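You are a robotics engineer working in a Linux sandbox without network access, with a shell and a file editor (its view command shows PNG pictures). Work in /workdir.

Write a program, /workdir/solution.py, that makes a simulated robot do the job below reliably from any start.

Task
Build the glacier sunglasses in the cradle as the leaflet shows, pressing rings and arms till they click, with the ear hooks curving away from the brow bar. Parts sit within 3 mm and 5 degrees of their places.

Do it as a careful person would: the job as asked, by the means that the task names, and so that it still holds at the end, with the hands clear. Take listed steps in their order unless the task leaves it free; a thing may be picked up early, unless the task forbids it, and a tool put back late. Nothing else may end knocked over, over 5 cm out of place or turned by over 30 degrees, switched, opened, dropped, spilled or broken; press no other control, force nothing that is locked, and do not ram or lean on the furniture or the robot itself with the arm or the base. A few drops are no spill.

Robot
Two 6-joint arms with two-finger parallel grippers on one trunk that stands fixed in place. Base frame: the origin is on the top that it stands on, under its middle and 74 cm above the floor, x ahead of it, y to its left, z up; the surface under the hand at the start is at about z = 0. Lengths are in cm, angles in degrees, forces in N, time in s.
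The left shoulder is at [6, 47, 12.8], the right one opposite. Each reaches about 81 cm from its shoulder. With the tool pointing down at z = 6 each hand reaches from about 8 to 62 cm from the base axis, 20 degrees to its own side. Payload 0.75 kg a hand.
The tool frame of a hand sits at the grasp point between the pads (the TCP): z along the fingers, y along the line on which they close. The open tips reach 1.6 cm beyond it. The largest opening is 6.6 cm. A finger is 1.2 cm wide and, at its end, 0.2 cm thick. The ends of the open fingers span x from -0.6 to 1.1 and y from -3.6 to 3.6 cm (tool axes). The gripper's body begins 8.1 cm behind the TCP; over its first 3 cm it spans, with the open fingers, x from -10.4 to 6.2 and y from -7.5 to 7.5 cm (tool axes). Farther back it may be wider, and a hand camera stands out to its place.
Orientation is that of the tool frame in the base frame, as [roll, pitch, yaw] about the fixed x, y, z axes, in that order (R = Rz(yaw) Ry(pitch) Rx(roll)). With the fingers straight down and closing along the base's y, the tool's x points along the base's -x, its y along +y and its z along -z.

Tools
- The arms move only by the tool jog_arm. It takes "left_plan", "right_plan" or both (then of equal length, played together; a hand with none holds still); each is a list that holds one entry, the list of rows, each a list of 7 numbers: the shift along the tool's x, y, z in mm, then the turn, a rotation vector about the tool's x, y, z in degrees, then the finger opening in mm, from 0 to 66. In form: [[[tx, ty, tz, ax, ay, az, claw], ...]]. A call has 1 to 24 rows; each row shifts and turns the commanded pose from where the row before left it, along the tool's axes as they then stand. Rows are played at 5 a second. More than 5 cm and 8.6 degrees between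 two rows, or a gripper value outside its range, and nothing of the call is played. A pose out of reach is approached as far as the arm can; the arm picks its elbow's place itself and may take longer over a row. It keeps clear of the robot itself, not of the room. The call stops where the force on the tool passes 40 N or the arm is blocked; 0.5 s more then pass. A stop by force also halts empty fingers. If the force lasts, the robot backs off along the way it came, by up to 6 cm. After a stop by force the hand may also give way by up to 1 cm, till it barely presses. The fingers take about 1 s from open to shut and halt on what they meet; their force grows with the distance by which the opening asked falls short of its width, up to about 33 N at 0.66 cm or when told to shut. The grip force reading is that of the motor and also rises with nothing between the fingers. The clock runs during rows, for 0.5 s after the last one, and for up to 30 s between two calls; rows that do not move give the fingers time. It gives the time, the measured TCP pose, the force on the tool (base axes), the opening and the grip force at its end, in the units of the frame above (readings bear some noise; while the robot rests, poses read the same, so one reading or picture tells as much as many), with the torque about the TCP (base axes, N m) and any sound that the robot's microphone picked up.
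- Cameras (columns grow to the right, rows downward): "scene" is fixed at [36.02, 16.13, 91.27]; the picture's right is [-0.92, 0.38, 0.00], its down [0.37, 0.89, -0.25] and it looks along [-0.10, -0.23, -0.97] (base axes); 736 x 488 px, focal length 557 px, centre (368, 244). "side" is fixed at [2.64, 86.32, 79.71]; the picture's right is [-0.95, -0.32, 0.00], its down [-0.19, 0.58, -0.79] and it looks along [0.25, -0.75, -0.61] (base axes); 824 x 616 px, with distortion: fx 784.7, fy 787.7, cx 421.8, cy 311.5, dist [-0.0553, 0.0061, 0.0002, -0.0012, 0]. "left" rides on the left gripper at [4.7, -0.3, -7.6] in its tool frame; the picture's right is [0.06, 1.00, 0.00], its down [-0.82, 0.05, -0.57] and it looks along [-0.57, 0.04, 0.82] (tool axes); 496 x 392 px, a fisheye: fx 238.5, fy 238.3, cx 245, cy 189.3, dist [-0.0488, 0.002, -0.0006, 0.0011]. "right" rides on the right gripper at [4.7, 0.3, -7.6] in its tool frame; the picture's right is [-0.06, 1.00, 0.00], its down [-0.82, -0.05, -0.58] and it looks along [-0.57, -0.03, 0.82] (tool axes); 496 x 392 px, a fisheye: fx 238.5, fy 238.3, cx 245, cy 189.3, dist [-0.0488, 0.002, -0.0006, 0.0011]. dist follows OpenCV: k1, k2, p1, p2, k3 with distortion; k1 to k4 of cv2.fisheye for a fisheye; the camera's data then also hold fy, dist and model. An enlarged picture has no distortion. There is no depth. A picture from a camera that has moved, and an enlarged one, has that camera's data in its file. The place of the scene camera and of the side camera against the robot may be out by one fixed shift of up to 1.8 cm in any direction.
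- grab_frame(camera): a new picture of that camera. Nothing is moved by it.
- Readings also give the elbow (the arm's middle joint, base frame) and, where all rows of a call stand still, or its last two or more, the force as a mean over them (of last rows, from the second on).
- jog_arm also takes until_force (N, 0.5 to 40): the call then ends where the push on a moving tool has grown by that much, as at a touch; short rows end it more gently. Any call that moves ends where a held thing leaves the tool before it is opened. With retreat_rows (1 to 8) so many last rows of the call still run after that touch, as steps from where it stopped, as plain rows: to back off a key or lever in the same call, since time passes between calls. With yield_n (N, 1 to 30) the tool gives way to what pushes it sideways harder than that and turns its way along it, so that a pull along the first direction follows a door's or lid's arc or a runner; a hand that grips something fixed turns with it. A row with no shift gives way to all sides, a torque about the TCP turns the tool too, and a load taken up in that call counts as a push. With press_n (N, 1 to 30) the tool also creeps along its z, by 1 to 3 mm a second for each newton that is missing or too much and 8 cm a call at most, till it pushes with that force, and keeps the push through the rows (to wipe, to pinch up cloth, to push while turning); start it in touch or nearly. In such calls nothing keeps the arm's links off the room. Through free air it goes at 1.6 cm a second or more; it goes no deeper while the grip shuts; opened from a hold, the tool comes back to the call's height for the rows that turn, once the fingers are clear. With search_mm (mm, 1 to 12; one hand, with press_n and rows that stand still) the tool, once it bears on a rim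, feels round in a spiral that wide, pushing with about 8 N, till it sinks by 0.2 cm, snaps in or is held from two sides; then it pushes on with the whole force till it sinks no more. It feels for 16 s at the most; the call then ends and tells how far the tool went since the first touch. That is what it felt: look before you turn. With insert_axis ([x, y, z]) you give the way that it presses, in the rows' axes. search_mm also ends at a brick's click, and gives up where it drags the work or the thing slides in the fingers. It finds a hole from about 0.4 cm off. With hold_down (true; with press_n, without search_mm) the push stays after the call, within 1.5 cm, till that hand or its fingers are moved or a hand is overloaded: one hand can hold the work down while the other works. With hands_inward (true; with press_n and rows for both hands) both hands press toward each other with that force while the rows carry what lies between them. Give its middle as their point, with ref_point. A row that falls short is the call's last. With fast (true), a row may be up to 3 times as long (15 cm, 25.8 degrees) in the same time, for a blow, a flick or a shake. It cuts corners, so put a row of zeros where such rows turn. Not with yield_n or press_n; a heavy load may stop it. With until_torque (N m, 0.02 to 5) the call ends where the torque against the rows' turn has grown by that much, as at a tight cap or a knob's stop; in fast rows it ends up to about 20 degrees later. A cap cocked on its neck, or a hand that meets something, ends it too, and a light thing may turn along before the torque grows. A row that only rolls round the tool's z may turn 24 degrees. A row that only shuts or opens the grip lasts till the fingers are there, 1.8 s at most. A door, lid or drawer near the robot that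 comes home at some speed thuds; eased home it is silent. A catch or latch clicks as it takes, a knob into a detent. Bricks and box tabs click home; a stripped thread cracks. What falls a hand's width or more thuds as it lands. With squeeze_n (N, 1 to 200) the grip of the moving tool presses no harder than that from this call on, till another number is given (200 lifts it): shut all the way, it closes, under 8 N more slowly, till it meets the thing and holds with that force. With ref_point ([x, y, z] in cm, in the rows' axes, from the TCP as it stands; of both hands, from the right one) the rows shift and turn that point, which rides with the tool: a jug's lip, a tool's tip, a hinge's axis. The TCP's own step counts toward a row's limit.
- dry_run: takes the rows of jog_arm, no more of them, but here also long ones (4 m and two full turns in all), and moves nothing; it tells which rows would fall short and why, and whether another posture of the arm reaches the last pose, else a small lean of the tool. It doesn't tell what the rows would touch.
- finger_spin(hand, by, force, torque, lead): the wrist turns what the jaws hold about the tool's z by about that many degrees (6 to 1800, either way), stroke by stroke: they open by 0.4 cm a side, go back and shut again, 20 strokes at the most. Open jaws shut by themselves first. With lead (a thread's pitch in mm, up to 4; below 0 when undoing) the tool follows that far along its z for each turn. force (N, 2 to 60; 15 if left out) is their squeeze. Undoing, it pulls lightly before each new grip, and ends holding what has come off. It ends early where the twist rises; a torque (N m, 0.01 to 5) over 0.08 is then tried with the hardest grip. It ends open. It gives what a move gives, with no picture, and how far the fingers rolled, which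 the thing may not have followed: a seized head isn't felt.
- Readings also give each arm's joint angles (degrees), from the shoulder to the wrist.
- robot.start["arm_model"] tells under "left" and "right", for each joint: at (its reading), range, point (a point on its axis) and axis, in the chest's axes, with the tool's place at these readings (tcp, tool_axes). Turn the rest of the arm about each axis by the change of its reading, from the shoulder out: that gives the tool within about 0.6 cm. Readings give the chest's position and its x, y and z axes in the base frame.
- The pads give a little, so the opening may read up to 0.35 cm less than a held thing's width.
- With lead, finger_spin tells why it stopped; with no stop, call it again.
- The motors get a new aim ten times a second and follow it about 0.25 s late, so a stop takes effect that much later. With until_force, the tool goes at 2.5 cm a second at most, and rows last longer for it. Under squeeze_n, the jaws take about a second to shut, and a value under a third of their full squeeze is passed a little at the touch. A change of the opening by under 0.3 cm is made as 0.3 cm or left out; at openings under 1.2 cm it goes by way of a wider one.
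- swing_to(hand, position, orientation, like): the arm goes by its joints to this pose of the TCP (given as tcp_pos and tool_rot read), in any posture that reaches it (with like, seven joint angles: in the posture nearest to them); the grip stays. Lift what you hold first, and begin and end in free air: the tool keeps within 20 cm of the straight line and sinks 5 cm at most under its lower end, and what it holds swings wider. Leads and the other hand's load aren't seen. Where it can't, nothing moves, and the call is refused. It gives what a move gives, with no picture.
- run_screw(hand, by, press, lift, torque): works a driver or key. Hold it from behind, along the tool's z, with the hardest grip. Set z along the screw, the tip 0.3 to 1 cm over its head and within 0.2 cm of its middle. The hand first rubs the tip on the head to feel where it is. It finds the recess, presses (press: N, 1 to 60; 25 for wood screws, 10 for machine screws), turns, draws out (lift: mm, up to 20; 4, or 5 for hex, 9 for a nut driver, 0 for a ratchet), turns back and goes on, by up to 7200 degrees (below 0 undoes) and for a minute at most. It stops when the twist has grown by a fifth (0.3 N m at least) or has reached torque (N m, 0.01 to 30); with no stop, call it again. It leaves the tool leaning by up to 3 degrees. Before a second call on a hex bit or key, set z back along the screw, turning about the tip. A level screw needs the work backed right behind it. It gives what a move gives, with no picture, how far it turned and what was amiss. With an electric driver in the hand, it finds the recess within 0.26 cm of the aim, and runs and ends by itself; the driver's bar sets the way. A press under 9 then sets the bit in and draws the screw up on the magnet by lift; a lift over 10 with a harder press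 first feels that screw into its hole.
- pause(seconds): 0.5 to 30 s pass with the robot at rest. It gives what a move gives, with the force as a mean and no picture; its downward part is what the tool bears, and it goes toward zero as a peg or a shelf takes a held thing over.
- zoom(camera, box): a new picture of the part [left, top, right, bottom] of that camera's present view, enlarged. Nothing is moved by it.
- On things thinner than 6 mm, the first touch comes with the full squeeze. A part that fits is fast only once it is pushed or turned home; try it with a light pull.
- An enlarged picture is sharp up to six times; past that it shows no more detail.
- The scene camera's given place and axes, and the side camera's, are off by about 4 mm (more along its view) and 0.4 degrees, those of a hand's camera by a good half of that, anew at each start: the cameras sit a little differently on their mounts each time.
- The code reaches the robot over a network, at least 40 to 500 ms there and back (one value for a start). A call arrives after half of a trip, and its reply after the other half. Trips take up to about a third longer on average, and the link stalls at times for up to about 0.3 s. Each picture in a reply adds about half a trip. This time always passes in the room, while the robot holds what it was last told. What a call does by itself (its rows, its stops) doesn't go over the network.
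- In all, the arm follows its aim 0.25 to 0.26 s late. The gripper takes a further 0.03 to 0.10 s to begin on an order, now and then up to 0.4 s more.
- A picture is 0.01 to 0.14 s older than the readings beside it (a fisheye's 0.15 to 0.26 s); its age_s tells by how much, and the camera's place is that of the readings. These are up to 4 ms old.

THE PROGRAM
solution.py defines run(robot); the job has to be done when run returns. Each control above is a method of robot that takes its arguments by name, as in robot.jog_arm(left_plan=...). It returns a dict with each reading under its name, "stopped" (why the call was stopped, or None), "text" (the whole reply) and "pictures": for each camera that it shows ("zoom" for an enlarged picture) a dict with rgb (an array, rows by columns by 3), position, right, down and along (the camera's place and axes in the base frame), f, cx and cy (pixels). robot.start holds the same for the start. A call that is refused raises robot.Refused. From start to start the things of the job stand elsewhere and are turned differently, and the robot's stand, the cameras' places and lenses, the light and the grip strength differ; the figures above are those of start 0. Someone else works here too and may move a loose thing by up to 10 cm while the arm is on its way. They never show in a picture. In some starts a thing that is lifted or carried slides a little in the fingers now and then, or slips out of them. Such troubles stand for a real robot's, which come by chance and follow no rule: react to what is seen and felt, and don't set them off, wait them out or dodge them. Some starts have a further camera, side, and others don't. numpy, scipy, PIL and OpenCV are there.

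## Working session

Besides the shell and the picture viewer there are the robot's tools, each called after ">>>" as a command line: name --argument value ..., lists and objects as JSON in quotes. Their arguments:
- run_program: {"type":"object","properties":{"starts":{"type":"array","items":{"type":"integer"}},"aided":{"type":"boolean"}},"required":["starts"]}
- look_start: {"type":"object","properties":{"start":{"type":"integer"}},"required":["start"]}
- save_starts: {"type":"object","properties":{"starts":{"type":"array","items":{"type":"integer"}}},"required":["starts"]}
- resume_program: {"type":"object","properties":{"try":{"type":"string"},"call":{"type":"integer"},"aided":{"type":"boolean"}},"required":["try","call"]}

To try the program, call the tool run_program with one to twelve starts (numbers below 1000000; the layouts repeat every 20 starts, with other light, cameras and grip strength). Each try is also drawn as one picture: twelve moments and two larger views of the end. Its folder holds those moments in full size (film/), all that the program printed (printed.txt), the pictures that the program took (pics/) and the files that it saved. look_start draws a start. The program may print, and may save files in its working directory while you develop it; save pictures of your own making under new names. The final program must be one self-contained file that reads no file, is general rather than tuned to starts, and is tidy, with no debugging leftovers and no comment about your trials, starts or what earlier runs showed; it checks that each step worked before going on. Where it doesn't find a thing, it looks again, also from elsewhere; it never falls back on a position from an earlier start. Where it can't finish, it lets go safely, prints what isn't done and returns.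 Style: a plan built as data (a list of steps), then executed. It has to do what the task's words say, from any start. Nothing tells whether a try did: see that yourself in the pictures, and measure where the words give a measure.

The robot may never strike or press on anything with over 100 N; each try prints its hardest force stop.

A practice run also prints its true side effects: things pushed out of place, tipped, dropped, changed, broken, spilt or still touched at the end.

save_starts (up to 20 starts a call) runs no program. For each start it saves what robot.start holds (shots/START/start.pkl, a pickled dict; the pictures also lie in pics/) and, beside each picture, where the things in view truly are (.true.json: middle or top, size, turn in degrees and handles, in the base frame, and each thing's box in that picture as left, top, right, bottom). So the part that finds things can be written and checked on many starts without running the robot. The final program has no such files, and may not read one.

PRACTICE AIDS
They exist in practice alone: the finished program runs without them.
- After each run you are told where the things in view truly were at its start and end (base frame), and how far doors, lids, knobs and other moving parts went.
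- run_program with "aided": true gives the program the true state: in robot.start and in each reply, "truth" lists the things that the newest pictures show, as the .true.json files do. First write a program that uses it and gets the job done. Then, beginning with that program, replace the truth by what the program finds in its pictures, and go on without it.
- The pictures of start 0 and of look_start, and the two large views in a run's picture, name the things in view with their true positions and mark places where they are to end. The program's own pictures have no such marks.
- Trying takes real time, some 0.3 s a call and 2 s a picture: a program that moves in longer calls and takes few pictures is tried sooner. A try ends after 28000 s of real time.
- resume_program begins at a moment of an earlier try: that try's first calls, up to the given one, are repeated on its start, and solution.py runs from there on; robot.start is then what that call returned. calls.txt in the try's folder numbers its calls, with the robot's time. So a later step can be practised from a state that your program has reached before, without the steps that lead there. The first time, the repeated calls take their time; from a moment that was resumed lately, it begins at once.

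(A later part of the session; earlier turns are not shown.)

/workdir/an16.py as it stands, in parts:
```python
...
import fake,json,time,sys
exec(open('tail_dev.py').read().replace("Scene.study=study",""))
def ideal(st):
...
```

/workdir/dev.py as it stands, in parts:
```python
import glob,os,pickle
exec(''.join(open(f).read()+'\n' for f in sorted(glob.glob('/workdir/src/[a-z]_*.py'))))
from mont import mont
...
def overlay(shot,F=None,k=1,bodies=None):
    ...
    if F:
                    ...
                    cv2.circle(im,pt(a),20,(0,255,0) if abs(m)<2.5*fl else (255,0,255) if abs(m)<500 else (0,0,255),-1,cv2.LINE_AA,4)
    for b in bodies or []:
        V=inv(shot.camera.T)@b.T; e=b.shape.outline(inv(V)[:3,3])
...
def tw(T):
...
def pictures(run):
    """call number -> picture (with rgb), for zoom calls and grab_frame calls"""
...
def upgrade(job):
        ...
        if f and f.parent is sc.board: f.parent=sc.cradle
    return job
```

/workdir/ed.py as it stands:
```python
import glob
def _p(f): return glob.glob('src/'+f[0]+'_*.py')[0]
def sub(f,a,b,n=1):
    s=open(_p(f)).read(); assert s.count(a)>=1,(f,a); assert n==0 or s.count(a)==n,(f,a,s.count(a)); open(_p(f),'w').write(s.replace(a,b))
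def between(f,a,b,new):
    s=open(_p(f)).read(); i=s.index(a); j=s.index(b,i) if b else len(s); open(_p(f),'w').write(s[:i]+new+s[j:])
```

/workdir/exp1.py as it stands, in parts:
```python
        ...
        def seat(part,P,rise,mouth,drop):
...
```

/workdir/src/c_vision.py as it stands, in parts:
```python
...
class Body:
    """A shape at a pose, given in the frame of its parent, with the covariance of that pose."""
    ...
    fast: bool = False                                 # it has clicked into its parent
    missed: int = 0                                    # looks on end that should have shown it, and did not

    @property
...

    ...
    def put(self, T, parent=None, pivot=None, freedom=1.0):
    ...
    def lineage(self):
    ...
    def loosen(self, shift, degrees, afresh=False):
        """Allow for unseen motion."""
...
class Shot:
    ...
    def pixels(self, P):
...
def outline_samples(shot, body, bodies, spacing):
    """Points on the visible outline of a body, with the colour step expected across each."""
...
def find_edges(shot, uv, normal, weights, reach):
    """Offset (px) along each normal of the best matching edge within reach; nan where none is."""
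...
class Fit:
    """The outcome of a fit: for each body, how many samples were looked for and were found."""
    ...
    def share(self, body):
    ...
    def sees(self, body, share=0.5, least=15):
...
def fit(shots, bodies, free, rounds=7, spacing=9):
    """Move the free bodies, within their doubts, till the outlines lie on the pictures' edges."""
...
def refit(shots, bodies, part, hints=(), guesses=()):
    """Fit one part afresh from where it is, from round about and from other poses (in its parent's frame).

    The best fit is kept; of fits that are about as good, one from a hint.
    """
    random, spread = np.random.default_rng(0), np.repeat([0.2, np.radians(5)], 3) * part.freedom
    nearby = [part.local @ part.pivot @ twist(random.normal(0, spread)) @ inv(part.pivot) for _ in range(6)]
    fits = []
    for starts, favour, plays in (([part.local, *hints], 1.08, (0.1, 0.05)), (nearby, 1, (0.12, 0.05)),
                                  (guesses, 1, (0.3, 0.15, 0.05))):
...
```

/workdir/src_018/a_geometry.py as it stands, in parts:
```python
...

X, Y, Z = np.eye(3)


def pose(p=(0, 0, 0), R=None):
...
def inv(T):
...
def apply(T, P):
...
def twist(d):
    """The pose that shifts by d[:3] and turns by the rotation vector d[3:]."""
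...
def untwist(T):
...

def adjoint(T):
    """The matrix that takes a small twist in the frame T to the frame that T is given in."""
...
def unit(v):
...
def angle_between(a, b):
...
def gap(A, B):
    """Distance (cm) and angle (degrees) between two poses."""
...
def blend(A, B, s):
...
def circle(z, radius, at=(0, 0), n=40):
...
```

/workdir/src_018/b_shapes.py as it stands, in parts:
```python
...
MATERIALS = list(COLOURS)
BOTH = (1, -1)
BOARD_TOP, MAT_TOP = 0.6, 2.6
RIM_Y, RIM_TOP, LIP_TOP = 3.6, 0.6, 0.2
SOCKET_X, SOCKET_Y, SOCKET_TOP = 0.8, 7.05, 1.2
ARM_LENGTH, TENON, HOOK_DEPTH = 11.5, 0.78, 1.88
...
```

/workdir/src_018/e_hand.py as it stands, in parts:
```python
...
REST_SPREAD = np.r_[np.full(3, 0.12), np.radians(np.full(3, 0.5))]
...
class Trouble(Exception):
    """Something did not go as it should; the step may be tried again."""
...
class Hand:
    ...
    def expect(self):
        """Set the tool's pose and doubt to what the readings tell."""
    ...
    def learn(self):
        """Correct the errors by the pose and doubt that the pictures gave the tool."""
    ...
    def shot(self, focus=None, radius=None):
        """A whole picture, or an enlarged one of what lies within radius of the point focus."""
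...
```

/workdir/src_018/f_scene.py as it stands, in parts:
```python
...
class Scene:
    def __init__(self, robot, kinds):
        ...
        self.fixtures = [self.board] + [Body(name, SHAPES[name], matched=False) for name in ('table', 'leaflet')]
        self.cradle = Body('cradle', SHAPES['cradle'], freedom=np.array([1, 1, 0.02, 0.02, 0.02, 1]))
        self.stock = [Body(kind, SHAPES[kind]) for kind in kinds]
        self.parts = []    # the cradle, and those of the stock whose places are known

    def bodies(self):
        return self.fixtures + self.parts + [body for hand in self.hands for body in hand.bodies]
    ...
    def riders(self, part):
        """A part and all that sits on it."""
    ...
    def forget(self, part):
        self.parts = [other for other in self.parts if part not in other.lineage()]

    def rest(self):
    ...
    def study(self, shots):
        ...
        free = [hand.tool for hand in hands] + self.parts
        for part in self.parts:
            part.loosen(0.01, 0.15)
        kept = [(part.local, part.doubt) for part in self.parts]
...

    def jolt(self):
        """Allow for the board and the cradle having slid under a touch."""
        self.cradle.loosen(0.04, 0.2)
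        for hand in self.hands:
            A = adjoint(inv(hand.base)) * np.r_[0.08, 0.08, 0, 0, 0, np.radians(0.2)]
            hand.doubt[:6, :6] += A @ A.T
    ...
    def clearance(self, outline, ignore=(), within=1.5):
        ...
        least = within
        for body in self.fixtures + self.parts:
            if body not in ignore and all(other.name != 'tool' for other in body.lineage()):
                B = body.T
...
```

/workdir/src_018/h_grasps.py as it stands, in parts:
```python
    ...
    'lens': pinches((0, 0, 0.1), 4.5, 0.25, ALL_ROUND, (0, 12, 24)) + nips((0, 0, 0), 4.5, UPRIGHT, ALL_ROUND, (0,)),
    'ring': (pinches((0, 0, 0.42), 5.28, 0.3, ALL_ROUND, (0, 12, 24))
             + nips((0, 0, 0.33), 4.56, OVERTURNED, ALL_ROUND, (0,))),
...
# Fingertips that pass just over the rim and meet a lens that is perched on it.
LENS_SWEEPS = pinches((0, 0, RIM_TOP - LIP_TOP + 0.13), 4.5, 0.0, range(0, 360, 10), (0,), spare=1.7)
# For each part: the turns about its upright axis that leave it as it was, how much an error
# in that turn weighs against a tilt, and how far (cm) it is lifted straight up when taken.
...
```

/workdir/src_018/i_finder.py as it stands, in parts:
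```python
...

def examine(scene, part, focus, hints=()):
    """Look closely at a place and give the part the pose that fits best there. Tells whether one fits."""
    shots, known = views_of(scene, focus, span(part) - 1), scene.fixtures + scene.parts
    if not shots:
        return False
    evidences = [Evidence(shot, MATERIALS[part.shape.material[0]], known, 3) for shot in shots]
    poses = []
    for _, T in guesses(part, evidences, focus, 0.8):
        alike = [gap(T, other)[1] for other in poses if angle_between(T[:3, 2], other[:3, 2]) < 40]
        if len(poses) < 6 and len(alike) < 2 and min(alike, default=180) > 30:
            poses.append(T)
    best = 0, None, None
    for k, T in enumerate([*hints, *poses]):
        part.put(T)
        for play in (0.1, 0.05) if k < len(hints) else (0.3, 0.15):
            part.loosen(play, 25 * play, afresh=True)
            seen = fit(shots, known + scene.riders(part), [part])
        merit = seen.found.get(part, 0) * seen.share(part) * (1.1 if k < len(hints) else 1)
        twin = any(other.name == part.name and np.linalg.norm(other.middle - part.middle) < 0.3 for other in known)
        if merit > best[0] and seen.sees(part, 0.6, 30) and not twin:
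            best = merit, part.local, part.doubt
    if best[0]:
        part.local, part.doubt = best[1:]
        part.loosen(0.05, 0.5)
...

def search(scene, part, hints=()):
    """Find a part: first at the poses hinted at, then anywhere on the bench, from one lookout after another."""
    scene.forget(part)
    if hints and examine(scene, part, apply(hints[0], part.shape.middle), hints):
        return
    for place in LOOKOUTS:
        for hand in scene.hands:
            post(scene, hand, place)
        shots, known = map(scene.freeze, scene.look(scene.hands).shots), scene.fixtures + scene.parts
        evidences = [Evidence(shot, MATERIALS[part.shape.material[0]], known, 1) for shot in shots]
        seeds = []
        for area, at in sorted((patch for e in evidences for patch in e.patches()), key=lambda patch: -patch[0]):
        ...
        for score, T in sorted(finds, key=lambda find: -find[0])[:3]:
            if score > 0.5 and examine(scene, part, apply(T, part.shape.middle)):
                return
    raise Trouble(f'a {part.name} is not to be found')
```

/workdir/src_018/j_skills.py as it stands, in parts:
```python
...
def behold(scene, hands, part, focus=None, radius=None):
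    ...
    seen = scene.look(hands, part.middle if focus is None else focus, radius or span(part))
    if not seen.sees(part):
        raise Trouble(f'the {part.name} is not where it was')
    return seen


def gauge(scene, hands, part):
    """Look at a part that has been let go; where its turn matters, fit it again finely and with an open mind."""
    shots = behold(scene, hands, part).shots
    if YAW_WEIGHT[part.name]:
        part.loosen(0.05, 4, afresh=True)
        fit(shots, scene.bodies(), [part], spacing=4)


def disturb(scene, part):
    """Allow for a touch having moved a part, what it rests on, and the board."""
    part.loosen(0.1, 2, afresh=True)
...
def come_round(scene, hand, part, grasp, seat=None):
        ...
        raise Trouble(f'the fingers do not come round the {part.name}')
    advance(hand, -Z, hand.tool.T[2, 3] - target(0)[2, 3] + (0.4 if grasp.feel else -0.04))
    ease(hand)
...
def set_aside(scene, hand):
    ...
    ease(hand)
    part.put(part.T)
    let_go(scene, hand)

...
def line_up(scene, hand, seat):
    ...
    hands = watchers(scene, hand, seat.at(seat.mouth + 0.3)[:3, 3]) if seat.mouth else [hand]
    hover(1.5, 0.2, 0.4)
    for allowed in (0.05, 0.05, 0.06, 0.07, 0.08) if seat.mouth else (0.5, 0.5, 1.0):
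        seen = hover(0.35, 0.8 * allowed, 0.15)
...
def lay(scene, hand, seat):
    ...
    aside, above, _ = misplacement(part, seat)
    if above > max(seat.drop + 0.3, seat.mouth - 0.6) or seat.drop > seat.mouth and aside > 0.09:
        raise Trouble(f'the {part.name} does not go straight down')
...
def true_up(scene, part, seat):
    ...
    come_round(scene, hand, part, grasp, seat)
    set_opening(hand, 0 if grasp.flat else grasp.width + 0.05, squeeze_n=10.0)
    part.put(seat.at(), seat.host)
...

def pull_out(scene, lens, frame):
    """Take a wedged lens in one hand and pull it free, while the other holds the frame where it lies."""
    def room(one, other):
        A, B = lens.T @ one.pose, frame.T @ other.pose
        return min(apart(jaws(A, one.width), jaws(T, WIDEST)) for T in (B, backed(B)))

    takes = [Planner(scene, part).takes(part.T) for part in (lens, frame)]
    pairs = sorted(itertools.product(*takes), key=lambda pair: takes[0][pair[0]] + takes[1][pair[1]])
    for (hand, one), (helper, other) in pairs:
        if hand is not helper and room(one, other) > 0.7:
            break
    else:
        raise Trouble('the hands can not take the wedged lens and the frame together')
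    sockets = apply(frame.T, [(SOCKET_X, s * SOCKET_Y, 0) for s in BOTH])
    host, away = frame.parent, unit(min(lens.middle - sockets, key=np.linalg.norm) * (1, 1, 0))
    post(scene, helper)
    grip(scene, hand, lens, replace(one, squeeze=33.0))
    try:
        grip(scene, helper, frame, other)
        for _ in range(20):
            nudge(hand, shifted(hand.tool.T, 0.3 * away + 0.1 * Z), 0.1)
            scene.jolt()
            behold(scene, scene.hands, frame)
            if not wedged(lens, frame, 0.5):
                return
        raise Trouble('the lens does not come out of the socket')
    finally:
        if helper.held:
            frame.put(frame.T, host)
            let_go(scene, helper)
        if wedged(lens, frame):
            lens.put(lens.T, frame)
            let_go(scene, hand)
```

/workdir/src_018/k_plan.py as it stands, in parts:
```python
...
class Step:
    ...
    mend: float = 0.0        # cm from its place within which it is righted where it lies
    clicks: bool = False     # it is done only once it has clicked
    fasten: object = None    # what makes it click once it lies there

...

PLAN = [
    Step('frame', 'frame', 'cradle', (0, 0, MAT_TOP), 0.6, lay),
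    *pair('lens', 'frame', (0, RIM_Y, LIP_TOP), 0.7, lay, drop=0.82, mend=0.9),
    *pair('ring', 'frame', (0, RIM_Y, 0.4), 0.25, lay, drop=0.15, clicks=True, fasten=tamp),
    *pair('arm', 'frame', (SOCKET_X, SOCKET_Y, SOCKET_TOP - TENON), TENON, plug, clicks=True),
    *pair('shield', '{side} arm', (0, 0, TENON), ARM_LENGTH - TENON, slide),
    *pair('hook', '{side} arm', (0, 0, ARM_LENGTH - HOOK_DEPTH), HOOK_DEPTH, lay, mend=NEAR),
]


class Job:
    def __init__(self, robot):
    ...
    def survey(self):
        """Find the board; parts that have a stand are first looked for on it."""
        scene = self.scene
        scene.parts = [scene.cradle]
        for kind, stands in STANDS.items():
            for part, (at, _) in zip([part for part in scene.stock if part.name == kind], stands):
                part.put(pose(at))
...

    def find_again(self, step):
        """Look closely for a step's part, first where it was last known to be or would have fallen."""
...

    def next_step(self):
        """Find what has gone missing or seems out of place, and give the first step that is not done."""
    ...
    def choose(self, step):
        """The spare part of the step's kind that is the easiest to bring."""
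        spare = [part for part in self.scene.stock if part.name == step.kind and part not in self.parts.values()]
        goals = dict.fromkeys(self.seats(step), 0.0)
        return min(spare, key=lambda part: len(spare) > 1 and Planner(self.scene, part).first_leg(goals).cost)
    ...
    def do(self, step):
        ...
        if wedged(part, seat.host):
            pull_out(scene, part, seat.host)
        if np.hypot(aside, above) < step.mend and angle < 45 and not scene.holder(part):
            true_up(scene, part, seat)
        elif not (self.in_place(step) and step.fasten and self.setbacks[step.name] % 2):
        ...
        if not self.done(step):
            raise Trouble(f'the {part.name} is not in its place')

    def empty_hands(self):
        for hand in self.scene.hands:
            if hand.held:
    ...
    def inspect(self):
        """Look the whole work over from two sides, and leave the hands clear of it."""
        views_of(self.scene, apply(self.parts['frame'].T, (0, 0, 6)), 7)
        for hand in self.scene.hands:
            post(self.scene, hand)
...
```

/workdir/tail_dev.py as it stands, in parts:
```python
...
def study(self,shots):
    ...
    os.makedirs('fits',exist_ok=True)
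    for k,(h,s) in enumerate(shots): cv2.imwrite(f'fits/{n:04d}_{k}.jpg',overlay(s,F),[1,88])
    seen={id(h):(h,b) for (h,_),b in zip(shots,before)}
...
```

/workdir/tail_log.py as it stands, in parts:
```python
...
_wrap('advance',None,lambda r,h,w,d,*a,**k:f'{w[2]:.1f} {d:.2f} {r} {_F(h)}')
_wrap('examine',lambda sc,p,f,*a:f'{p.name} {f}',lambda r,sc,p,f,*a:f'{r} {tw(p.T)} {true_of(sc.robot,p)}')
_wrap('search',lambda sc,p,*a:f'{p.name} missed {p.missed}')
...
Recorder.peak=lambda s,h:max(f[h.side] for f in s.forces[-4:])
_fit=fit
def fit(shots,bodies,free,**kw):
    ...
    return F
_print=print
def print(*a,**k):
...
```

```bash
cd /workdir && grep -v "cand" runs/018_start33/dev.txt | cut -c1-190 | awk '/#### .* hook @1129/{f=1} f{print; n++} n>34{exit}'
```

```text
#### left hook @1129 t=2006
 =first_leg@1129 hook 2.7 right w0.7/52 goal
 =first_leg@1129 hook 1.7 right w0.9/40 goal
 =first_leg@1129 hook 1.7 right w0.9/40 goal
grip@1132 hook [9.20 -24.52 1.51 | 0.1 -2.0 0.2]
  look@1137 t=2025 0.3s r[0.09 -0.17 0.06 | -0.3 -0.1 -0.0] bo95/97 cr18/27 ho52/58 ho89/97 fr8/11
 =behold@1137 hook [9.18 -24.59 1.51 | -0.2 -2.5 -0.1] TRUE 8.1 -24.5 3.7 yaw 0 tilt 3 ERR 0.1 -0.1 -0.0
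  look@1143 t=2037 0.5s r[0.04 0.01 0.03 | -0.1 -0.2 0.0] bo102/110 ho38/42 ho74/78
 =behold@1143 hook [9.18 -24.62 1.54 | -0.5 -2.5 -0.0] TRUE 8.1 -24.5 3.7 yaw 0 tilt 3 ERR 0.1 -0.1 -0.0
 =advance@1148 -1.0 0.26 True F4 w2.06 c4
 =grip@1150 [-0.12 -0.03 0.05 | 0.0 -0.3 -0.0] F3 w0.88 c4
 =advance@1155 1.0 1.80 True F-5 w0.88 c4
  look@1158 t=2064 1.1s r[-0.01 0.04 -0.00 | -0.2 -0.1 0.1] bo85/92 ho35/64
 =behold@1158 hook [0.12 0.01 -0.32 | -0.2 2.8 0.2] TRUE 8.6 -24.3 5.9 yaw 0 tilt 2 ERR 0.0 -0.4 0.2
  look@1163 t=2073 0.1s r[0.04 0.04 0.01 | -0.0 0.1 -0.0] bo94/96 ar15/16 ho54/73
 =behold@1163 hook [0.18 0.01 -0.40 | -0.3 3.5 0.3] TRUE -0.4 7.3 19.2 yaw 1 tilt 3 ERR 0.1 -0.4 0.2
  look@1171 t=2082 0.6s l[0.15 -0.01 -0.07 | 0.0 0.1 0.1] r[0.05 0.00 0.04 | -0.0 0.1 -0.0] bo206/211 cr72/105 ri46/61 ar97/118 ar35/35 ho71/108 fr44/52 sh28/37 sh18/23 ri18/29
 =behold@1171 hook [0.11 0.00 -0.28 | -0.5 9.5 0.5] TRUE -0.2 7.4 17.8 yaw 1 tilt 3 ERR 0.2 -0.2 0.3
  look@1183 t=2115 0.6s l[0.04 0.01 -0.00 | 0.1 -0.0 -0.0] r[0.05 0.01 0.02 | 0.0 -0.2 0.0] bo189/196 cr71/106 ri44/58 ar113/133 ar23/25 ho82/124 fr47/55 sh28/32 sh12/15 ri20/30
 =behold@1183 hook [0.11 0.00 -0.24 | -0.8 10.1 0.7] TRUE -0.3 7.1 17.1 yaw 1 tilt 8 ERR 0.1 -0.2 0.2
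  look@1194 t=2144 0.6s l[0.01 -0.01 -0.00 | 0.0 0.0 -0.0] r[0.02 -0.02 0.02 | -0.0 0.0 0.0] bo190/197 cr67/104 ri49/65 ar113/130 ar19/22 ho90/129 fr47/53 sh28/31 sh15/16 ri20/29
 =behold@1194 hook [0.11 0.00 -0.23 | -1.0 10.5 0.8] TRUE -0.4 7.1 16.8 yaw 1 tilt 8 ERR 0.2 -0.2 0.2
 =line_up@1194 2 [-0.02 0.01 2.09 | -0.2 0.3 -0.2]
 =advance@1204 -1.0 2.09 True F4 w0.87 c4
 =ease [0.64 7.00 12.68 | 0.1 0.1 1.1] F4 w0.87 c4
let_go@1204 right F4 w0.87 c4
 =advance@1209 0.6 1.00 True F-4 w2.27 c4
 =advance@1212 0.6 1.50 True F-2 w6.59 c4
  look@1217 t=2172 2.0s l[-0.00 0.02 -0.01 | 0.1 -0.0 0.0] r[0.02 0.04 -0.00 | 0.0 -0.1 -0.0] bo175/182 cr96/144 ri46/65 ar75/75 ar18/18 ho3/170 fr50/58 sh26/29 sh30/32 ri15/27
PRINT 1217 left hook: the hook is not where it was
#### right hook @1218 t=2176
 =first_leg@1218 hook 0.0 right w0.7/0 goal
grip@1220 hook [9.18 -20.03 1.52 | 0.1 -2.5 0.1]
  look@1227 t=2192 0.2s r[0.28 -0.07 0.01 | -0.0 -0.5 0.3] bo44/46 cr9/13 ho85/85
 =behold@1227 hook [9.15 -20.05 1.55 | 0.0 -2.1 -0.1] TRUE 8.1 -20.0 3.7 yaw 0 tilt 3 ERR 0.1 -0.1 0.0
```

```bash
cd /workdir && cat > e2.py <<'EOF'
from ed import *
sub('a','''def adjoint(T):''','''def levelled(T):
    """What is left of a pose if it can only slide and turn on the level."""
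    return twist(untwist(T) * LEVEL)


def adjoint(T):''')
sub('a','''X, Y, Z = np.eye(3)
''','''X, Y, Z = np.eye(3)
LEVEL = np.array([1, 1, 1e-3, 1e-3, 1e-3, 1])    # the freedom of a thing that lies on a level top
''')
sub('c','''    The best fit is kept; of fits that are about as good, one from a hint.
''','''    The best fit is kept; of fits that are about as good, one from a hint; if all are bad, none.
''')
sub('c','''    fits = []
    for starts, favour''','''    fits = [(8, part.local, part.doubt, Fit(shots))]
    for starts, favour''')
sub('c','''    missed: int = 0                                    # looks on end that should have shown it, and did not
''','''    missed: int = 0                                    # looks on end that should have shown it, and did not
''')
# --- f
sub('f',"freedom=np.array([1, 1, 0.02, 0.02, 0.02, 1]))","freedom=LEVEL)")
sub('f','''        self.parts = []    # the cradle, and those of the stock whose places are known
''','''        self.parts = []     # the cradle, and those of the stock whose places are known
        self.ghosts = {}    # where the others were last believed to be, to keep clear of
''')
sub('f','''        self.parts = [other for other in self.parts if part not in other.lineage()]
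''','''        for other in self.riders(part):
            if other in self.parts:
                self.parts.remove(other)
                self.ghosts[other] = Body(other.name, other.shape, other.T)
''')
between('f','        for part in self.parts:\n            part.loosen(0.01, 0.15)','    def jolt','''        for part in set(self.parts) - {self.cradle}:
            part.loosen(0.01, 0.15)
        kept = [(part.local, part.doubt) for part in self.parts]
        best, poor = None, []
        for widen in (0, 1, 3):
            for part, (local, doubt) in zip(self.parts, kept):
                part.local, part.doubt = local, doubt
                if part in poor:
                    part.loosen(0.12 * widen, 2.5 * widen)
            for hand in hands:
                if self.board in poor:
                    hand.doubt[12:, 12:] += np.diag(2 * widen * REST_SPREAD) ** 2
                hand.expect()
            result = fit([shot for _, shot in shots], self.bodies(), free)
            if best is None or result.hits > 1.04 * best[0].hits:
                best = result, [(body.local, body.doubt) for body in free], [hand.doubt.copy() for hand in hands]
            poor = [body for body, n in best[0].sought.items()
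                    if n >= 25 and best[0].share(body) < 0.55 and body is not self.cradle]
            if not poor:
                break
        result, poses, doubts = best
        trusted = result.hits >= 30 and result.overall >= 0.4
        for body, (local, doubt) in zip(free, poses) if trusted else zip(self.parts, kept):
            body.local, body.doubt = local, doubt
        for hand, doubt in zip(hands, doubts):
            hand.doubt = doubt
            hand.learn() if trusted else hand.expect()
        for part in self.parts:
            if trusted and result.sought[part] >= 15:
                part.missed = part.missed + 1 if result.share(part) < 0.3 else 0
        return result if trusted else Fit(result.shots)

''')
sub('f','''        for body in self.fixtures + self.parts:
            if body not in ignore''','''        ghosts = [ghost for part, ghost in self.ghosts.items() if part not in self.parts]
        for body in self.fixtures + self.parts + ghosts:
            if body not in ignore''')
# --- i
between('i','def examine(','def search(','''def examine(scene, part, focus, hints=()):
    """Look closely at a place and give the part the pose that fits best there. Gives the pictures, if one fits."""
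    shots = views_of(scene, focus, span(part) - 1)
    scene.forget(part)
    if not shots:
        return None
    known, poses = scene.fixtures + scene.parts, []
    evidences = [Evidence(shot, MATERIALS[part.shape.material[0]], known, 3) for shot in shots]
    for _, T in guesses(part, evidences, focus, 0.8):
        alike = [gap(T, other)[1] for other in poses if angle_between(T[:3, 2], other[:3, 2]) < 40]
        if len(poses) < 6 and len(alike) < 2 and min(alike, default=180) > 30:
            poses.append(T)
    part.put([*hints, *poses][0])
    seen = refit(shots, known + scene.riders(part), part, hints[1:], poses)
    twin = any(other.name == part.name and np.linalg.norm(other.middle - part.middle) < 0.3 for other in known)
    if seen.hits < 30 or seen.overall < 0.6 or twin:
        return None
    part.loosen(0.05, 0.5)
    scene.parts += scene.riders(part)
    return shots


''')
between('i','def search(','    for place in LOOKOUTS:\n        for hand in scene.hands:\n            post(scene, hand, place)','''def search(scene, part, hints=()):
    """Find a part: first at the poses hinted at, then anywhere on the bench, from one lookout after another.

    Gives close pictures of it.
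    """
    if part.missed > 1:
        scene.forget(part)
    close = hints and examine(scene, part, apply(hints[0], part.shape.middle), hints)
    if close:
        return close
''')
sub('i','''            if score > 0.5 and examine(scene, part, apply(T, part.shape.middle)):
                return
''','''            close = score > 0.5 and examine(scene, part, apply(T, part.shape.middle))
            if close:
                return close
''')
# --- j
sub('j','''    if not seen.sees(part):
        raise Trouble(f'the {part.name} is not where it was')
''','''    if not seen.sees(part) and not (seen.hits and refit(seen.shots, scene.bodies(), part).sees(part)):
        part.missed = 2
        raise Trouble(f'the {part.name} is not where it was')
''')
between('j','def gauge(','def disturb(','''def gauge(scene, hands, part):
    """Look at a part that has been let go with an open mind, and finely where its turn matters."""
    shots = behold(scene, hands, part).shots
    refit(shots, scene.bodies(), part)
    if YAW_WEIGHT[part.name]:
        part.loosen(0.05, 4, afresh=True)
        fit(shots, scene.bodies(), [part], spacing=4)


''')
sub('j','(0.4 if grasp.feel else -0.04))','(0.4 if grasp.feel else -0.1))')
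sub('j','''    hover(1.5, 0.2, 0.4)
''','''    shots = hover(1.5, 0.2, 0.4).shots
    refit(shots, scene.bodies(), part, [PADS @ inv(part.pivot)])
    if seat.host is scene.cradle:
        refit(shots, scene.bodies(), scene.cradle, [pose()])
''')
sub('j','if above > max(seat.drop + 0.3, seat.mouth - 0.6) or seat.drop > seat.mouth and aside > 0.09:','if above > max(seat.drop + 0.5, seat.mouth - 0.6) or seat.drop > seat.mouth and aside > 0.1:')
sub('j','set_opening(hand, 0 if grasp.flat else grasp.width + 0.05, squeeze_n=10.0)','set_opening(hand, 0, squeeze_n=10.0)')
EOF
python e2.py && python undefined.py; grep -h "=ease\|=line_up\|=grip\|^grip" runs/018_start2[0367]/dev.txt | grep -A3 "grip@.* ring" | cut -c1-90 | head -40
```

```text
unused ['io']
long [2164, 2167, 2182, 2192, 2197, 2211, 2215, 2228, 2249, 2251, 2268, 2296]
grip@334 ring [-2.03 -13.55 1.61 | -0.3 0.5 0.2]
 =grip@352 [-0.07 -0.01 0.09 | 0.1 -0.1 0.1] F4 w5.23 c0
 =line_up@384 2 [0.01 -0.03 0.56 | -0.0 -0.3 -0.1]
 =ease [0.00 3.74 3.28 | -0.1 -0.1 -0.4] F2 w5.23 c0
grip@442 ring [-2.03 -22.55 1.63 | -0.4 -0.1 0.0]
 =grip@457 [-0.04 0.01 0.02 | 0.1 0.0 -0.0] F6 w5.23 c1
 =line_up@484 2 [-0.01 0.02 0.64 | -0.0 -0.1 0.3]
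 =ease [-0.08 -3.35 3.17 | -0.0 -0.3 -0.5] F5 w5.23 c1
--
grip@341 ring [-2.02 -13.56 1.61 | 0.3 0.2 -0.2]
 =grip@365 [0.02 -0.00 0.26 | -0.3 -0.1 0.1] F1 w5.22 c0
 =line_up@386 1 [-0.02 0.03 0.49 | 0.6 0.1 0.1]
 =ease [-0.17 3.64 3.54 | 0.6 -0.1 1.9] F0 w5.22 c0
--
grip@559 ring [-2.00 -22.56 1.61 | 0.1 0.1 0.1]
 =grip@577 [-0.00 -0.00 0.08 | -0.1 0.2 -0.1] F4 w5.22 c1
 =line_up@632 2 [-0.03 0.01 0.53 | -0.2 0.3 0.2]
 =ease [0.01 -3.76 3.17 | -0.1 -0.1 1.2] F2 w5.22 c1
--
grip@368 ring [-2.02 -13.58 1.63 | -0.2 0.2 -0.5]
 =grip@386 [-0.04 -0.03 0.11 | -0.1 -0.1 0.1] F4 w5.21 c0
 =line_up@416 2 [0.00 -0.02 0.61 | 0.0 0.0 0.1]
 =ease [-0.01 3.68 3.25 | 0.1 -0.1 -0.3] F4 w5.21 c0
grip@460 ring [-2.03 -22.56 1.63 | -0.1 0.2 5.0]
 =grip@477 [0.06 0.04 0.15 | -0.1 0.2 0.2] F5 w5.17 c1
 =line_up@507 2 [-0.02 -0.02 0.66 | -0.1 0.2 0.6]
 =ease [-0.02 -3.63 3.25 | 0.2 -0.7 1.7] F3 w5.15 c1
--
grip@374 ring [-2.03 -13.59 1.60 | -0.3 0.6 0.0]
 =grip@390 [-0.13 0.03 0.12 | 0.0 -0.3 0.1] F7 w5.22 c0
 =line_up@421 2 [0.02 -0.01 0.61 | 0.2 -0.1 0.0]
 =ease [0.08 3.60 3.28 | 0.3 -0.4 -0.4] F5 w5.22 c0
grip@476 ring [-2.04 -22.58 1.62 | 0.1 -0.1 -0.0]
 =grip@493 [-0.05 0.03 0.25 | -0.0 -0.1 0.2] F2 w5.22 c1
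 =line_up@535 2 [0.05 -0.01 0.55 | -0.2 -0.1 -0.1]
 =ease [0.06 -3.65 3.35 | 0.2 -0.4 -0.9] F5 w5.22 c1
```

```bash
cd /workdir && cat > e3.py <<'EOF'
from ed import *
sub('h',"pinches((0, 0, 0.42), 5.28, 0.3, ALL_ROUND","pinches((0, 0, 0.42), 5.28, 0.27, ALL_ROUND")
sub('h',"""LENS_SWEEPS = pinches((0, 0, RIM_TOP - LIP_TOP + 0.13), 4.5, 0.0, range(0, 360, 10), (0,), spare=1.7)
""","""LENS_SWEEPS = pinches((0, 0, RIM_TOP - LIP_TOP + 0.03), 4.5, 0.0, range(0, 360, 10), (0,), spare=1.7)
# Hard grips for a lens that has to be pulled free.
LENS_TUGS = [grasp for spare in (1.2, 0.7) for grasp in pinches((0, 0, 0.1), 4.5, 0.3, range(0, 360, 10), (0, 12, 24, 36),
                                                                 1.2 - spare, squeeze=33.0, spare=spare)]
""")
between('j','def pull_out(',None,'''def pull_out(scene, lens, frame):
    """Hold the frame where it lies with one hand, and pull a wedged lens free with the other."""
    def room(tug, hold):
        A, B = lens.T @ tug.pose, jaws(frame.T @ hold.pose, hold.width)
        return min(apart(jaws(A, tug.opening), B), apart(jaws(backed(A), tug.wide), B))

    tugs = Planner(scene, lens).takes(lens.T, itertools.product(scene.hands, LENS_TUGS))
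    holds = Planner(scene, frame).takes(frame.T)
    pairs = sorted(itertools.product(tugs, holds), key=lambda pair: tugs[pair[0]] + holds[pair[1]])
    for (hand, tug), (helper, hold) in pairs:
        if hand is not helper and room(tug, hold) > 0.7:
            break
    else:
        raise Trouble('the hands can not take the wedged lens and the frame together')
    sockets = apply(frame.T, [(SOCKET_X, s * SOCKET_Y, 0) for s in BOTH])
    host, away = frame.parent, unit(min(lens.middle - sockets, key=np.linalg.norm) * (1, 1, 0))
    post(scene, hand)
    grip(scene, helper, frame, hold)
    try:
        grip(scene, hand, lens, tug)
        track, stand = hand.tool.T, helper.tool.T
        for _ in range(14):
            advance(hand, away, 0.25, 0.25, np.inf, track)
            nudge(helper, blend(helper.tool.T, stand, 0.5), 0.1)
            scene.jolt(3)
            behold(scene, scene.hands, frame)
            if not wedged(lens, frame, 0.4):
                break
        else:
            raise Trouble('the lens does not come out of the socket')
    finally:
        frame.put(frame.T, host)
        if hand.held and wedged(lens, frame):
            lens.put(lens.T, frame)
            let_go(scene, hand)
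        let_go(scene, helper)
    draw(hand, LIFT['lens'])
    gauge(scene, scene.hands, frame)
''')
sub('f','''    def jolt(self):
        """Allow for the board and the cradle having slid under a touch."""
        self.cradle.loosen(0.04, 0.2)
''','''    def jolt(self, size=1):
        """Allow for the board and the cradle having slid under a touch."""
        self.cradle.loosen(0.04 * size, 0.2 * size)
''')
sub('f','np.r_[0.08, 0.08, 0, 0, 0, np.radians(0.2)]','np.r_[0.08, 0.08, 0, 0, 0, np.radians(0.2)] * size')
# --- k
sub('k','''    clicks: bool = False     # it is done only once it has clicked
''','''    level: bool = False      # it lies level once it is in its place
    clicks: bool = False     # it is done only once it has clicked
''')
between('k','PLAN = [','class Job','''PLAN = [
    Step('frame', 'frame', 'cradle', (0, 0, MAT_TOP + 0.04), 0.6, lay, level=True),
    *pair('lens', 'frame', (0, RIM_Y, LIP_TOP), 0.7, lay, drop=0.82, mend=0.9, level=True),
    *pair('ring', 'frame', (0, RIM_Y, 0.4), 0.2, lay, drop=0.25, clicks=True, fasten=tamp),
    *pair('arm', 'frame', (SOCKET_X, SOCKET_Y, SOCKET_TOP - TENON), TENON, plug, clicks=True),
    *pair('shield', '{side} arm', (0, 0, TENON + 0.05), ARM_LENGTH - TENON, slide, level=True),
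    *pair('hook', '{side} arm', (0, 0, ARM_LENGTH - HOOK_DEPTH), HOOK_DEPTH, lay, mend=NEAR),
]


''')
between('k','    def find_again(','    def next_step(','''    def bed(self, step):
        """Take a part that has been seen in its place to lie level there from now on."""
        part = self.parts.get(step.name)
        if step.level and self.in_place(step) and part.freedom is not LEVEL and not part.missed:
            seat = self.nearest_seat(step)
            part.put(seat.at() @ levelled(inv(seat.at()) @ part.T), seat.host, pose(), LEVEL)
            part.loosen(0.03, 0.3, afresh=True)

    def doubt_all(self):
        """Allow again for any part having been lifted or tipped."""
        for part in self.scene.stock:
            if part.freedom is LEVEL:
                part.freedom = 1.0

    def find_again(self, step):
        """Look closely for a step's part, first where it was last known to be or would have fallen."""
        scene, part, seat = self.scene, self.parts[step.name], self.nearest_seat(step)
        over_seat = misplacement(part, seat)[0] < 1.5
        shots = search(scene, part, [seat.at(), part.T] if over_seat else [fallen(part)])
        if seat.host is scene.cradle and misplacement(part, seat)[0] < 4:
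            refit(shots, scene.fixtures + scene.parts, scene.cradle, [pose(), levelled(part.T @ inv(seat.local))])
        if misplacement(part, self.nearest_seat(step))[0] < 1.5:
            part.put(part.T, seat.host)
        self.bed(step)

''')
sub('k','''        """The spare part of the step's kind that is the easiest to bring."""
        spare = [part for part in self.scene.stock if part.name == step.kind and part not in self.parts.values()]
''','''        """The spare part of the step's kind that is in the way, or else the easiest to bring."""
        spare = [part for part in self.scene.stock if part.name == step.kind and part not in self.parts.values()]
        spare = [part for part in spare if wedged(part, self.parts[step.onto])] or spare
''')
sub('k','''            pull_out(scene, part, seat.host)
        if np.hypot''','''            pull_out(scene, part, seat.host)
            return
        if np.hypot''')
sub('k','''            raise Trouble(f'the {part.name} is not in its place')
''','''            raise Trouble(f'the {part.name} is not in its place')
        for each in PLAN:
            self.bed(each)
''')
sub('k','''        scene = self.scene
        scene.rest()
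        for hand in scene.hands:''','''        scene = self.scene
        scene.rest()
        self.doubt_all()
        for hand in scene.hands:''')
sub('k','''                    part.put(part.T)
                    scene.forget(part)''','''                    part.put(fallen(part))
                    scene.forget(part)''')
sub('k','''        views_of(self.scene, apply(self.parts['frame'].T, (0, 0, 6)), 7)
''','''        self.doubt_all()
        views_of(self.scene, apply(self.parts['frame'].T, (0, 0, 6)), 7)
''')
EOF
python e3.py && python - <<'EOF'
import re
for f in ('tail_dev.py','dev.py'):
    s=open('/workdir/'+f).read()
    s=s.replace("    return job\n","    if not hasattr(sc,'ghosts'): sc.ghosts={}; sc.cradle.freedom=LEVEL\n    for p in sc.stock:\n        if np.shape(p.freedom)==(6,) and np.allclose(p.freedom,LEVEL): p.freedom=LEVEL\n    return job\n") if s.endswith("    return job\n") else s+"\n"
    open('/workdir/'+f,'w').write(s)
EOF
tail -8 dev.py; tail -5 tail_dev.py
```

```text
    if not hasattr(sc,'cradle'):
        sc.cradle=Body('cradle',SHAPES['cradle'],freedom=np.array([1,1,0.02,0.02,0.02,1])); sc.cradle.loosen(.1,.5); sc.parts.insert(0,sc.cradle); job.parts['cradle']=sc.cradle; job.setbacks=Counter()
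        f=job.parts.get('frame')
        if f and f.parent is sc.board: f.parent=sc.cradle
    if not hasattr(sc,'ghosts'): sc.ghosts={}; sc.cradle.freedom=LEVEL
    for p in sc.stock:
        if np.shape(p.freedom)==(6,) and np.allclose(p.freedom,LEVEL): p.freedom=LEVEL
    return job
        if f and f.parent is sc.board: f.parent=sc.cradle
    if not hasattr(sc,'ghosts'): sc.ghosts={}; sc.cradle.freedom=LEVEL
    for p in sc.stock:
        if np.shape(p.freedom)==(6,) and np.allclose(p.freedom,LEVEL): p.freedom=LEVEL
    return job
```

```bash
cd /workdir && python - <<'EOF'
import re
for f in ('tail_dev.py','dev.py'):
    s=open('/workdir/'+f).read()
    i=s.index('    if F:\n'); j=s.index('    for b in bodies or []:')
    s=s[:i]+'''    for b in F or []:
        if not b.matched: continue
        sm=outline_samples(shot,b,F,9)
        if not len(sm['P']): continue
        uv=shot.pixels(apply(b.T,sm['P'])); miss=np.nan_to_num(find_edges(shot,uv,sm['normal'],sm['weights'],np.full(len(uv),4.)),nan=1e3)
        for a,m in zip(uv,miss): cv2.circle(im,pt(a),20,(0,255,0) if abs(m)<1.5 else (255,0,255) if abs(m)<500 else (0,0,255),-1,cv2.LINE_AA,4)
'''+s[j:]
    s=s.replace("overlay(s,F),[1,88]","overlay(s,self.bodies()),[1,88]")
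    open('/workdir/'+f,'w').write(s)
s=open('tail_log.py').read()
i=s.index('_fit=fit'); j=s.index('_print=print')
s=s[:i]+'''_refit=refit
def refit(shots,bodies,part,*a):
    T=part.T; t=time.process_time(); F=_refit(shots,bodies,part,*a)
    say('    refit',part.name,tw(inv(T)@part.T),f'{F.hits} {F.overall:.2f} {time.process_time()-t:.1f}s',true_of(ROB[0],part)); return F
'''+s[j:]
s=s.replace("lambda r,sc,p,f,*a:f'{r} {tw(p.T)}","lambda r,sc,p,f,*a:f'{bool(r)} {tw(p.T)}")
open('tail_log.py','w').write(s)
EOF
cat > replay.py <<'EOF'
"""replay.py RUN N END : run the present code on recorded replies from state_N"""
import sys,os,glob,pickle
os.chdir('/workdir')
src=''.join(open(f).read()+'\n' for f in sorted(glob.glob('/workdir/src/[a-z]_*.py')))+open('tail_dev.py').read()+open('tail_log.py').read()
import dev
run_,N,END=sys.argv[1],int(sys.argv[2]),int(sys.argv[3])
R,F=dev.pictures(run_)
class Fake:
    Refused=ValueError
    def __init__(s): s.n=N; s.start=dict(R[0],t=5) if N else R[0]
    def __getattr__(s,name):
        def call(**kw):
            while True:
                s.n+=1
                if s.n>END: raise SystemExit
                if R[s.n][0]==name: break
                if R[s.n][0]!='jog_arm':
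                    if name=='jog_arm': s.n-=1; return s.last
                    print('diverged',s.n,name,R[s.n][0]); raise SystemExit
            r=R[s.n][2]
            if name in('zoom','grab_frame'):
                k=list(r['pictures'])[0]; r=dict(r,pictures={k:dict(r['pictures'][k],rgb=dev.cv2.imread('/workdir/'+F[s.n])[:,:,::-1])})
            else: s.last=r
            return r
        return call
exec(src)
RESUME=f'{run_}/state_{N}.pkl'
os.makedirs('/tmp/replay',exist_ok=True); os.chdir('/tmp/replay')
run(Fake())
EOF
python replay.py 018_start33 1129 1184; cut -c1-170 /tmp/replay/dev.txt | tail -12
```

```text
 =advance@1148 -1.0 0.20 True F4 w2.06 c4
 =grip@1150 [-0.11 -0.03 0.05 | 0.0 -0.3 -0.0] F3 w0.88 c4
 =advance@1155 1.0 1.80 True F-5 w0.88 c4
  look@1158 t=2064 1.7s r[-0.01 0.04 -0.01 | -0.2 -0.1 0.1] bo85/92 ho37/66
 =behold@1158 hook [0.09 0.01 -0.30 | -0.3 2.4 0.2] TRUE 8.6 -24.3 5.9 yaw 0 tilt 2 ERR 0.0 -0.4 0.2
  look@1163 t=2073 0.2s r[0.04 0.03 0.01 | -0.1 0.1 -0.0] bo94/96 ar15/16 ho54/73
 =behold@1163 hook [0.18 0.01 -0.40 | -0.4 3.4 0.3] TRUE -0.4 7.3 19.2 yaw 1 tilt 3 ERR 0.1 -0.4 0.2
  look@1171 t=2082 1.4s l[0.16 -0.01 -0.07 | 0.0 0.1 0.1] r[0.04 0.01 0.04 | -0.0 0.1 -0.0] bo207/212 cr72/105 ri45/60 ar97/118 ar35/35 ho72/108 fr47/54 sh28/37 sh18/23 r
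 =behold@1171 hook [0.11 0.00 -0.28 | -0.6 9.5 0.5] TRUE -0.2 7.4 17.8 yaw 1 tilt 3 ERR 0.2 -0.2 0.3
    refit hook [-0.01 0.44 0.04 | 5.5 0.2 0.3] 84 0.79 1.0s TRUE -0.2 7.4 17.8 yaw 1 tilt 3 ERR 0.2 0.0 0.3
  look@1183 t=2115 1.4s l[0.02 0.02 -0.02 | 0.1 0.0 -0.0] r[0.05 0.02 0.03 | 0.0 -0.2 0.0] bo188/195 cr71/107 ri44/58 ar117/129 ar23/25 ho88/113 fr47/55 sh27/31 sh13/17 r
 =behold@1183 hook [-0.17 0.01 -0.04 | -1.0 4.4 0.5] TRUE -0.3 7.1 17.1 yaw 1 tilt 8 ERR 0.1 0.0 0.3
```

```bash
cd /workdir && for s in 20 23 26 28 33; do grep -B1 "=line_up" runs/018_start$s/dev.txt | grep " hook " | cut -c1-120; done; grep -h "first_leg.*hook" runs/018_*/dev.txt | awk '{print $5}' | sort | uniq -c; ls /tmp/replay/fits | tail -8
```

```text
 =behold@1081 hook [-0.18 -0.00 -0.01 | -0.7 1.7 0.7] TRUE -0.4 6.8 16.9 yaw 2 tilt 2 ERR 0.2 0.3 0.2
 =behold@1178 hook [0.02 0.01 -0.01 | -0.1 -3.1 0.1] TRUE -0.3 -7.2 16.6 yaw 2 tilt 4 ERR 0.3 0.2 0.3
 =behold@1212 hook [-0.05 0.00 -0.12 | -0.5 4.5 0.4] TRUE -0.4 7.0 17.1 yaw 1 tilt 0 ERR 0.2 -0.1 0.0
 =behold@1298 hook [0.10 0.00 -0.07 | -0.0 0.7 -0.0] TRUE 0.0 -7.1 17.3 yaw 1 tilt 1 ERR 0.1 -0.2 0.1
 =behold@1015 hook [0.19 0.00 -0.01 | 0.0 0.7 -0.2] TRUE -0.1 7.1 17.1 yaw -2 tilt 0 ERR 0.1 0.2 0.0
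 =behold@1100 hook [0.27 0.02 -0.24 | 0.2 -1.6 0.0] TRUE -0.5 -6.8 16.7 yaw -1 tilt 3 ERR 0.2 -0.0 0.3
 =behold@990 hook [-0.00 0.00 -0.06 | -0.6 2.9 0.6] TRUE -0.3 6.9 17.0 yaw 1 tilt 1 ERR 0.2 0.0 0.0
 =behold@1077 hook [-0.03 0.00 -0.14 | 0.1 0.4 -0.1] TRUE -0.1 -7.1 16.9 yaw 1 tilt 0 ERR 0.0 -0.0 0.1
 =behold@1194 hook [0.11 0.00 -0.23 | -1.0 10.5 0.8] TRUE -0.4 7.1 16.8 yaw 1 tilt 8 ERR 0.2 -0.2 0.2
 =behold@1270 hook [0.05 -0.01 -0.10 | 0.1 0.0 -0.1] TRUE -0.1 -7.1 16.9 yaw 1 tilt 1 ERR 0.1 -0.2 0.1
      9 w0.7/0
      2 w0.7/15
      6 w0.7/28
      1 w0.7/40
      6 w0.7/52
     18 w0.9/40
1171_0.jpg
1171_1.jpg
1171_2.jpg
1171_3.jpg
1183_0.jpg
1183_1.jpg
1183_2.jpg
1183_3.jpg
```

```bash
cd /workdir && python - <<'EOF'
import cv2,numpy as np
ims=[cv2.imread(f'/tmp/replay/fits/1183_{k}.jpg') for k in range(4)]
print([i.shape for i in ims])
a=np.hstack([cv2.resize(ims[k],(740,740),interpolation=cv2.INTER_CUBIC) for k in (2,3)])
b=np.hstack([cv2.resize(ims[k],(740,585),interpolation=cv2.INTER_CUBIC) for k in (0,1)])
cv2.imwrite('pics/m1.png',np.vstack([a,b]))
EOF
```

```text
[(392, 496, 3), (392, 496, 3), (496, 496, 3), (496, 496, 3)]
```

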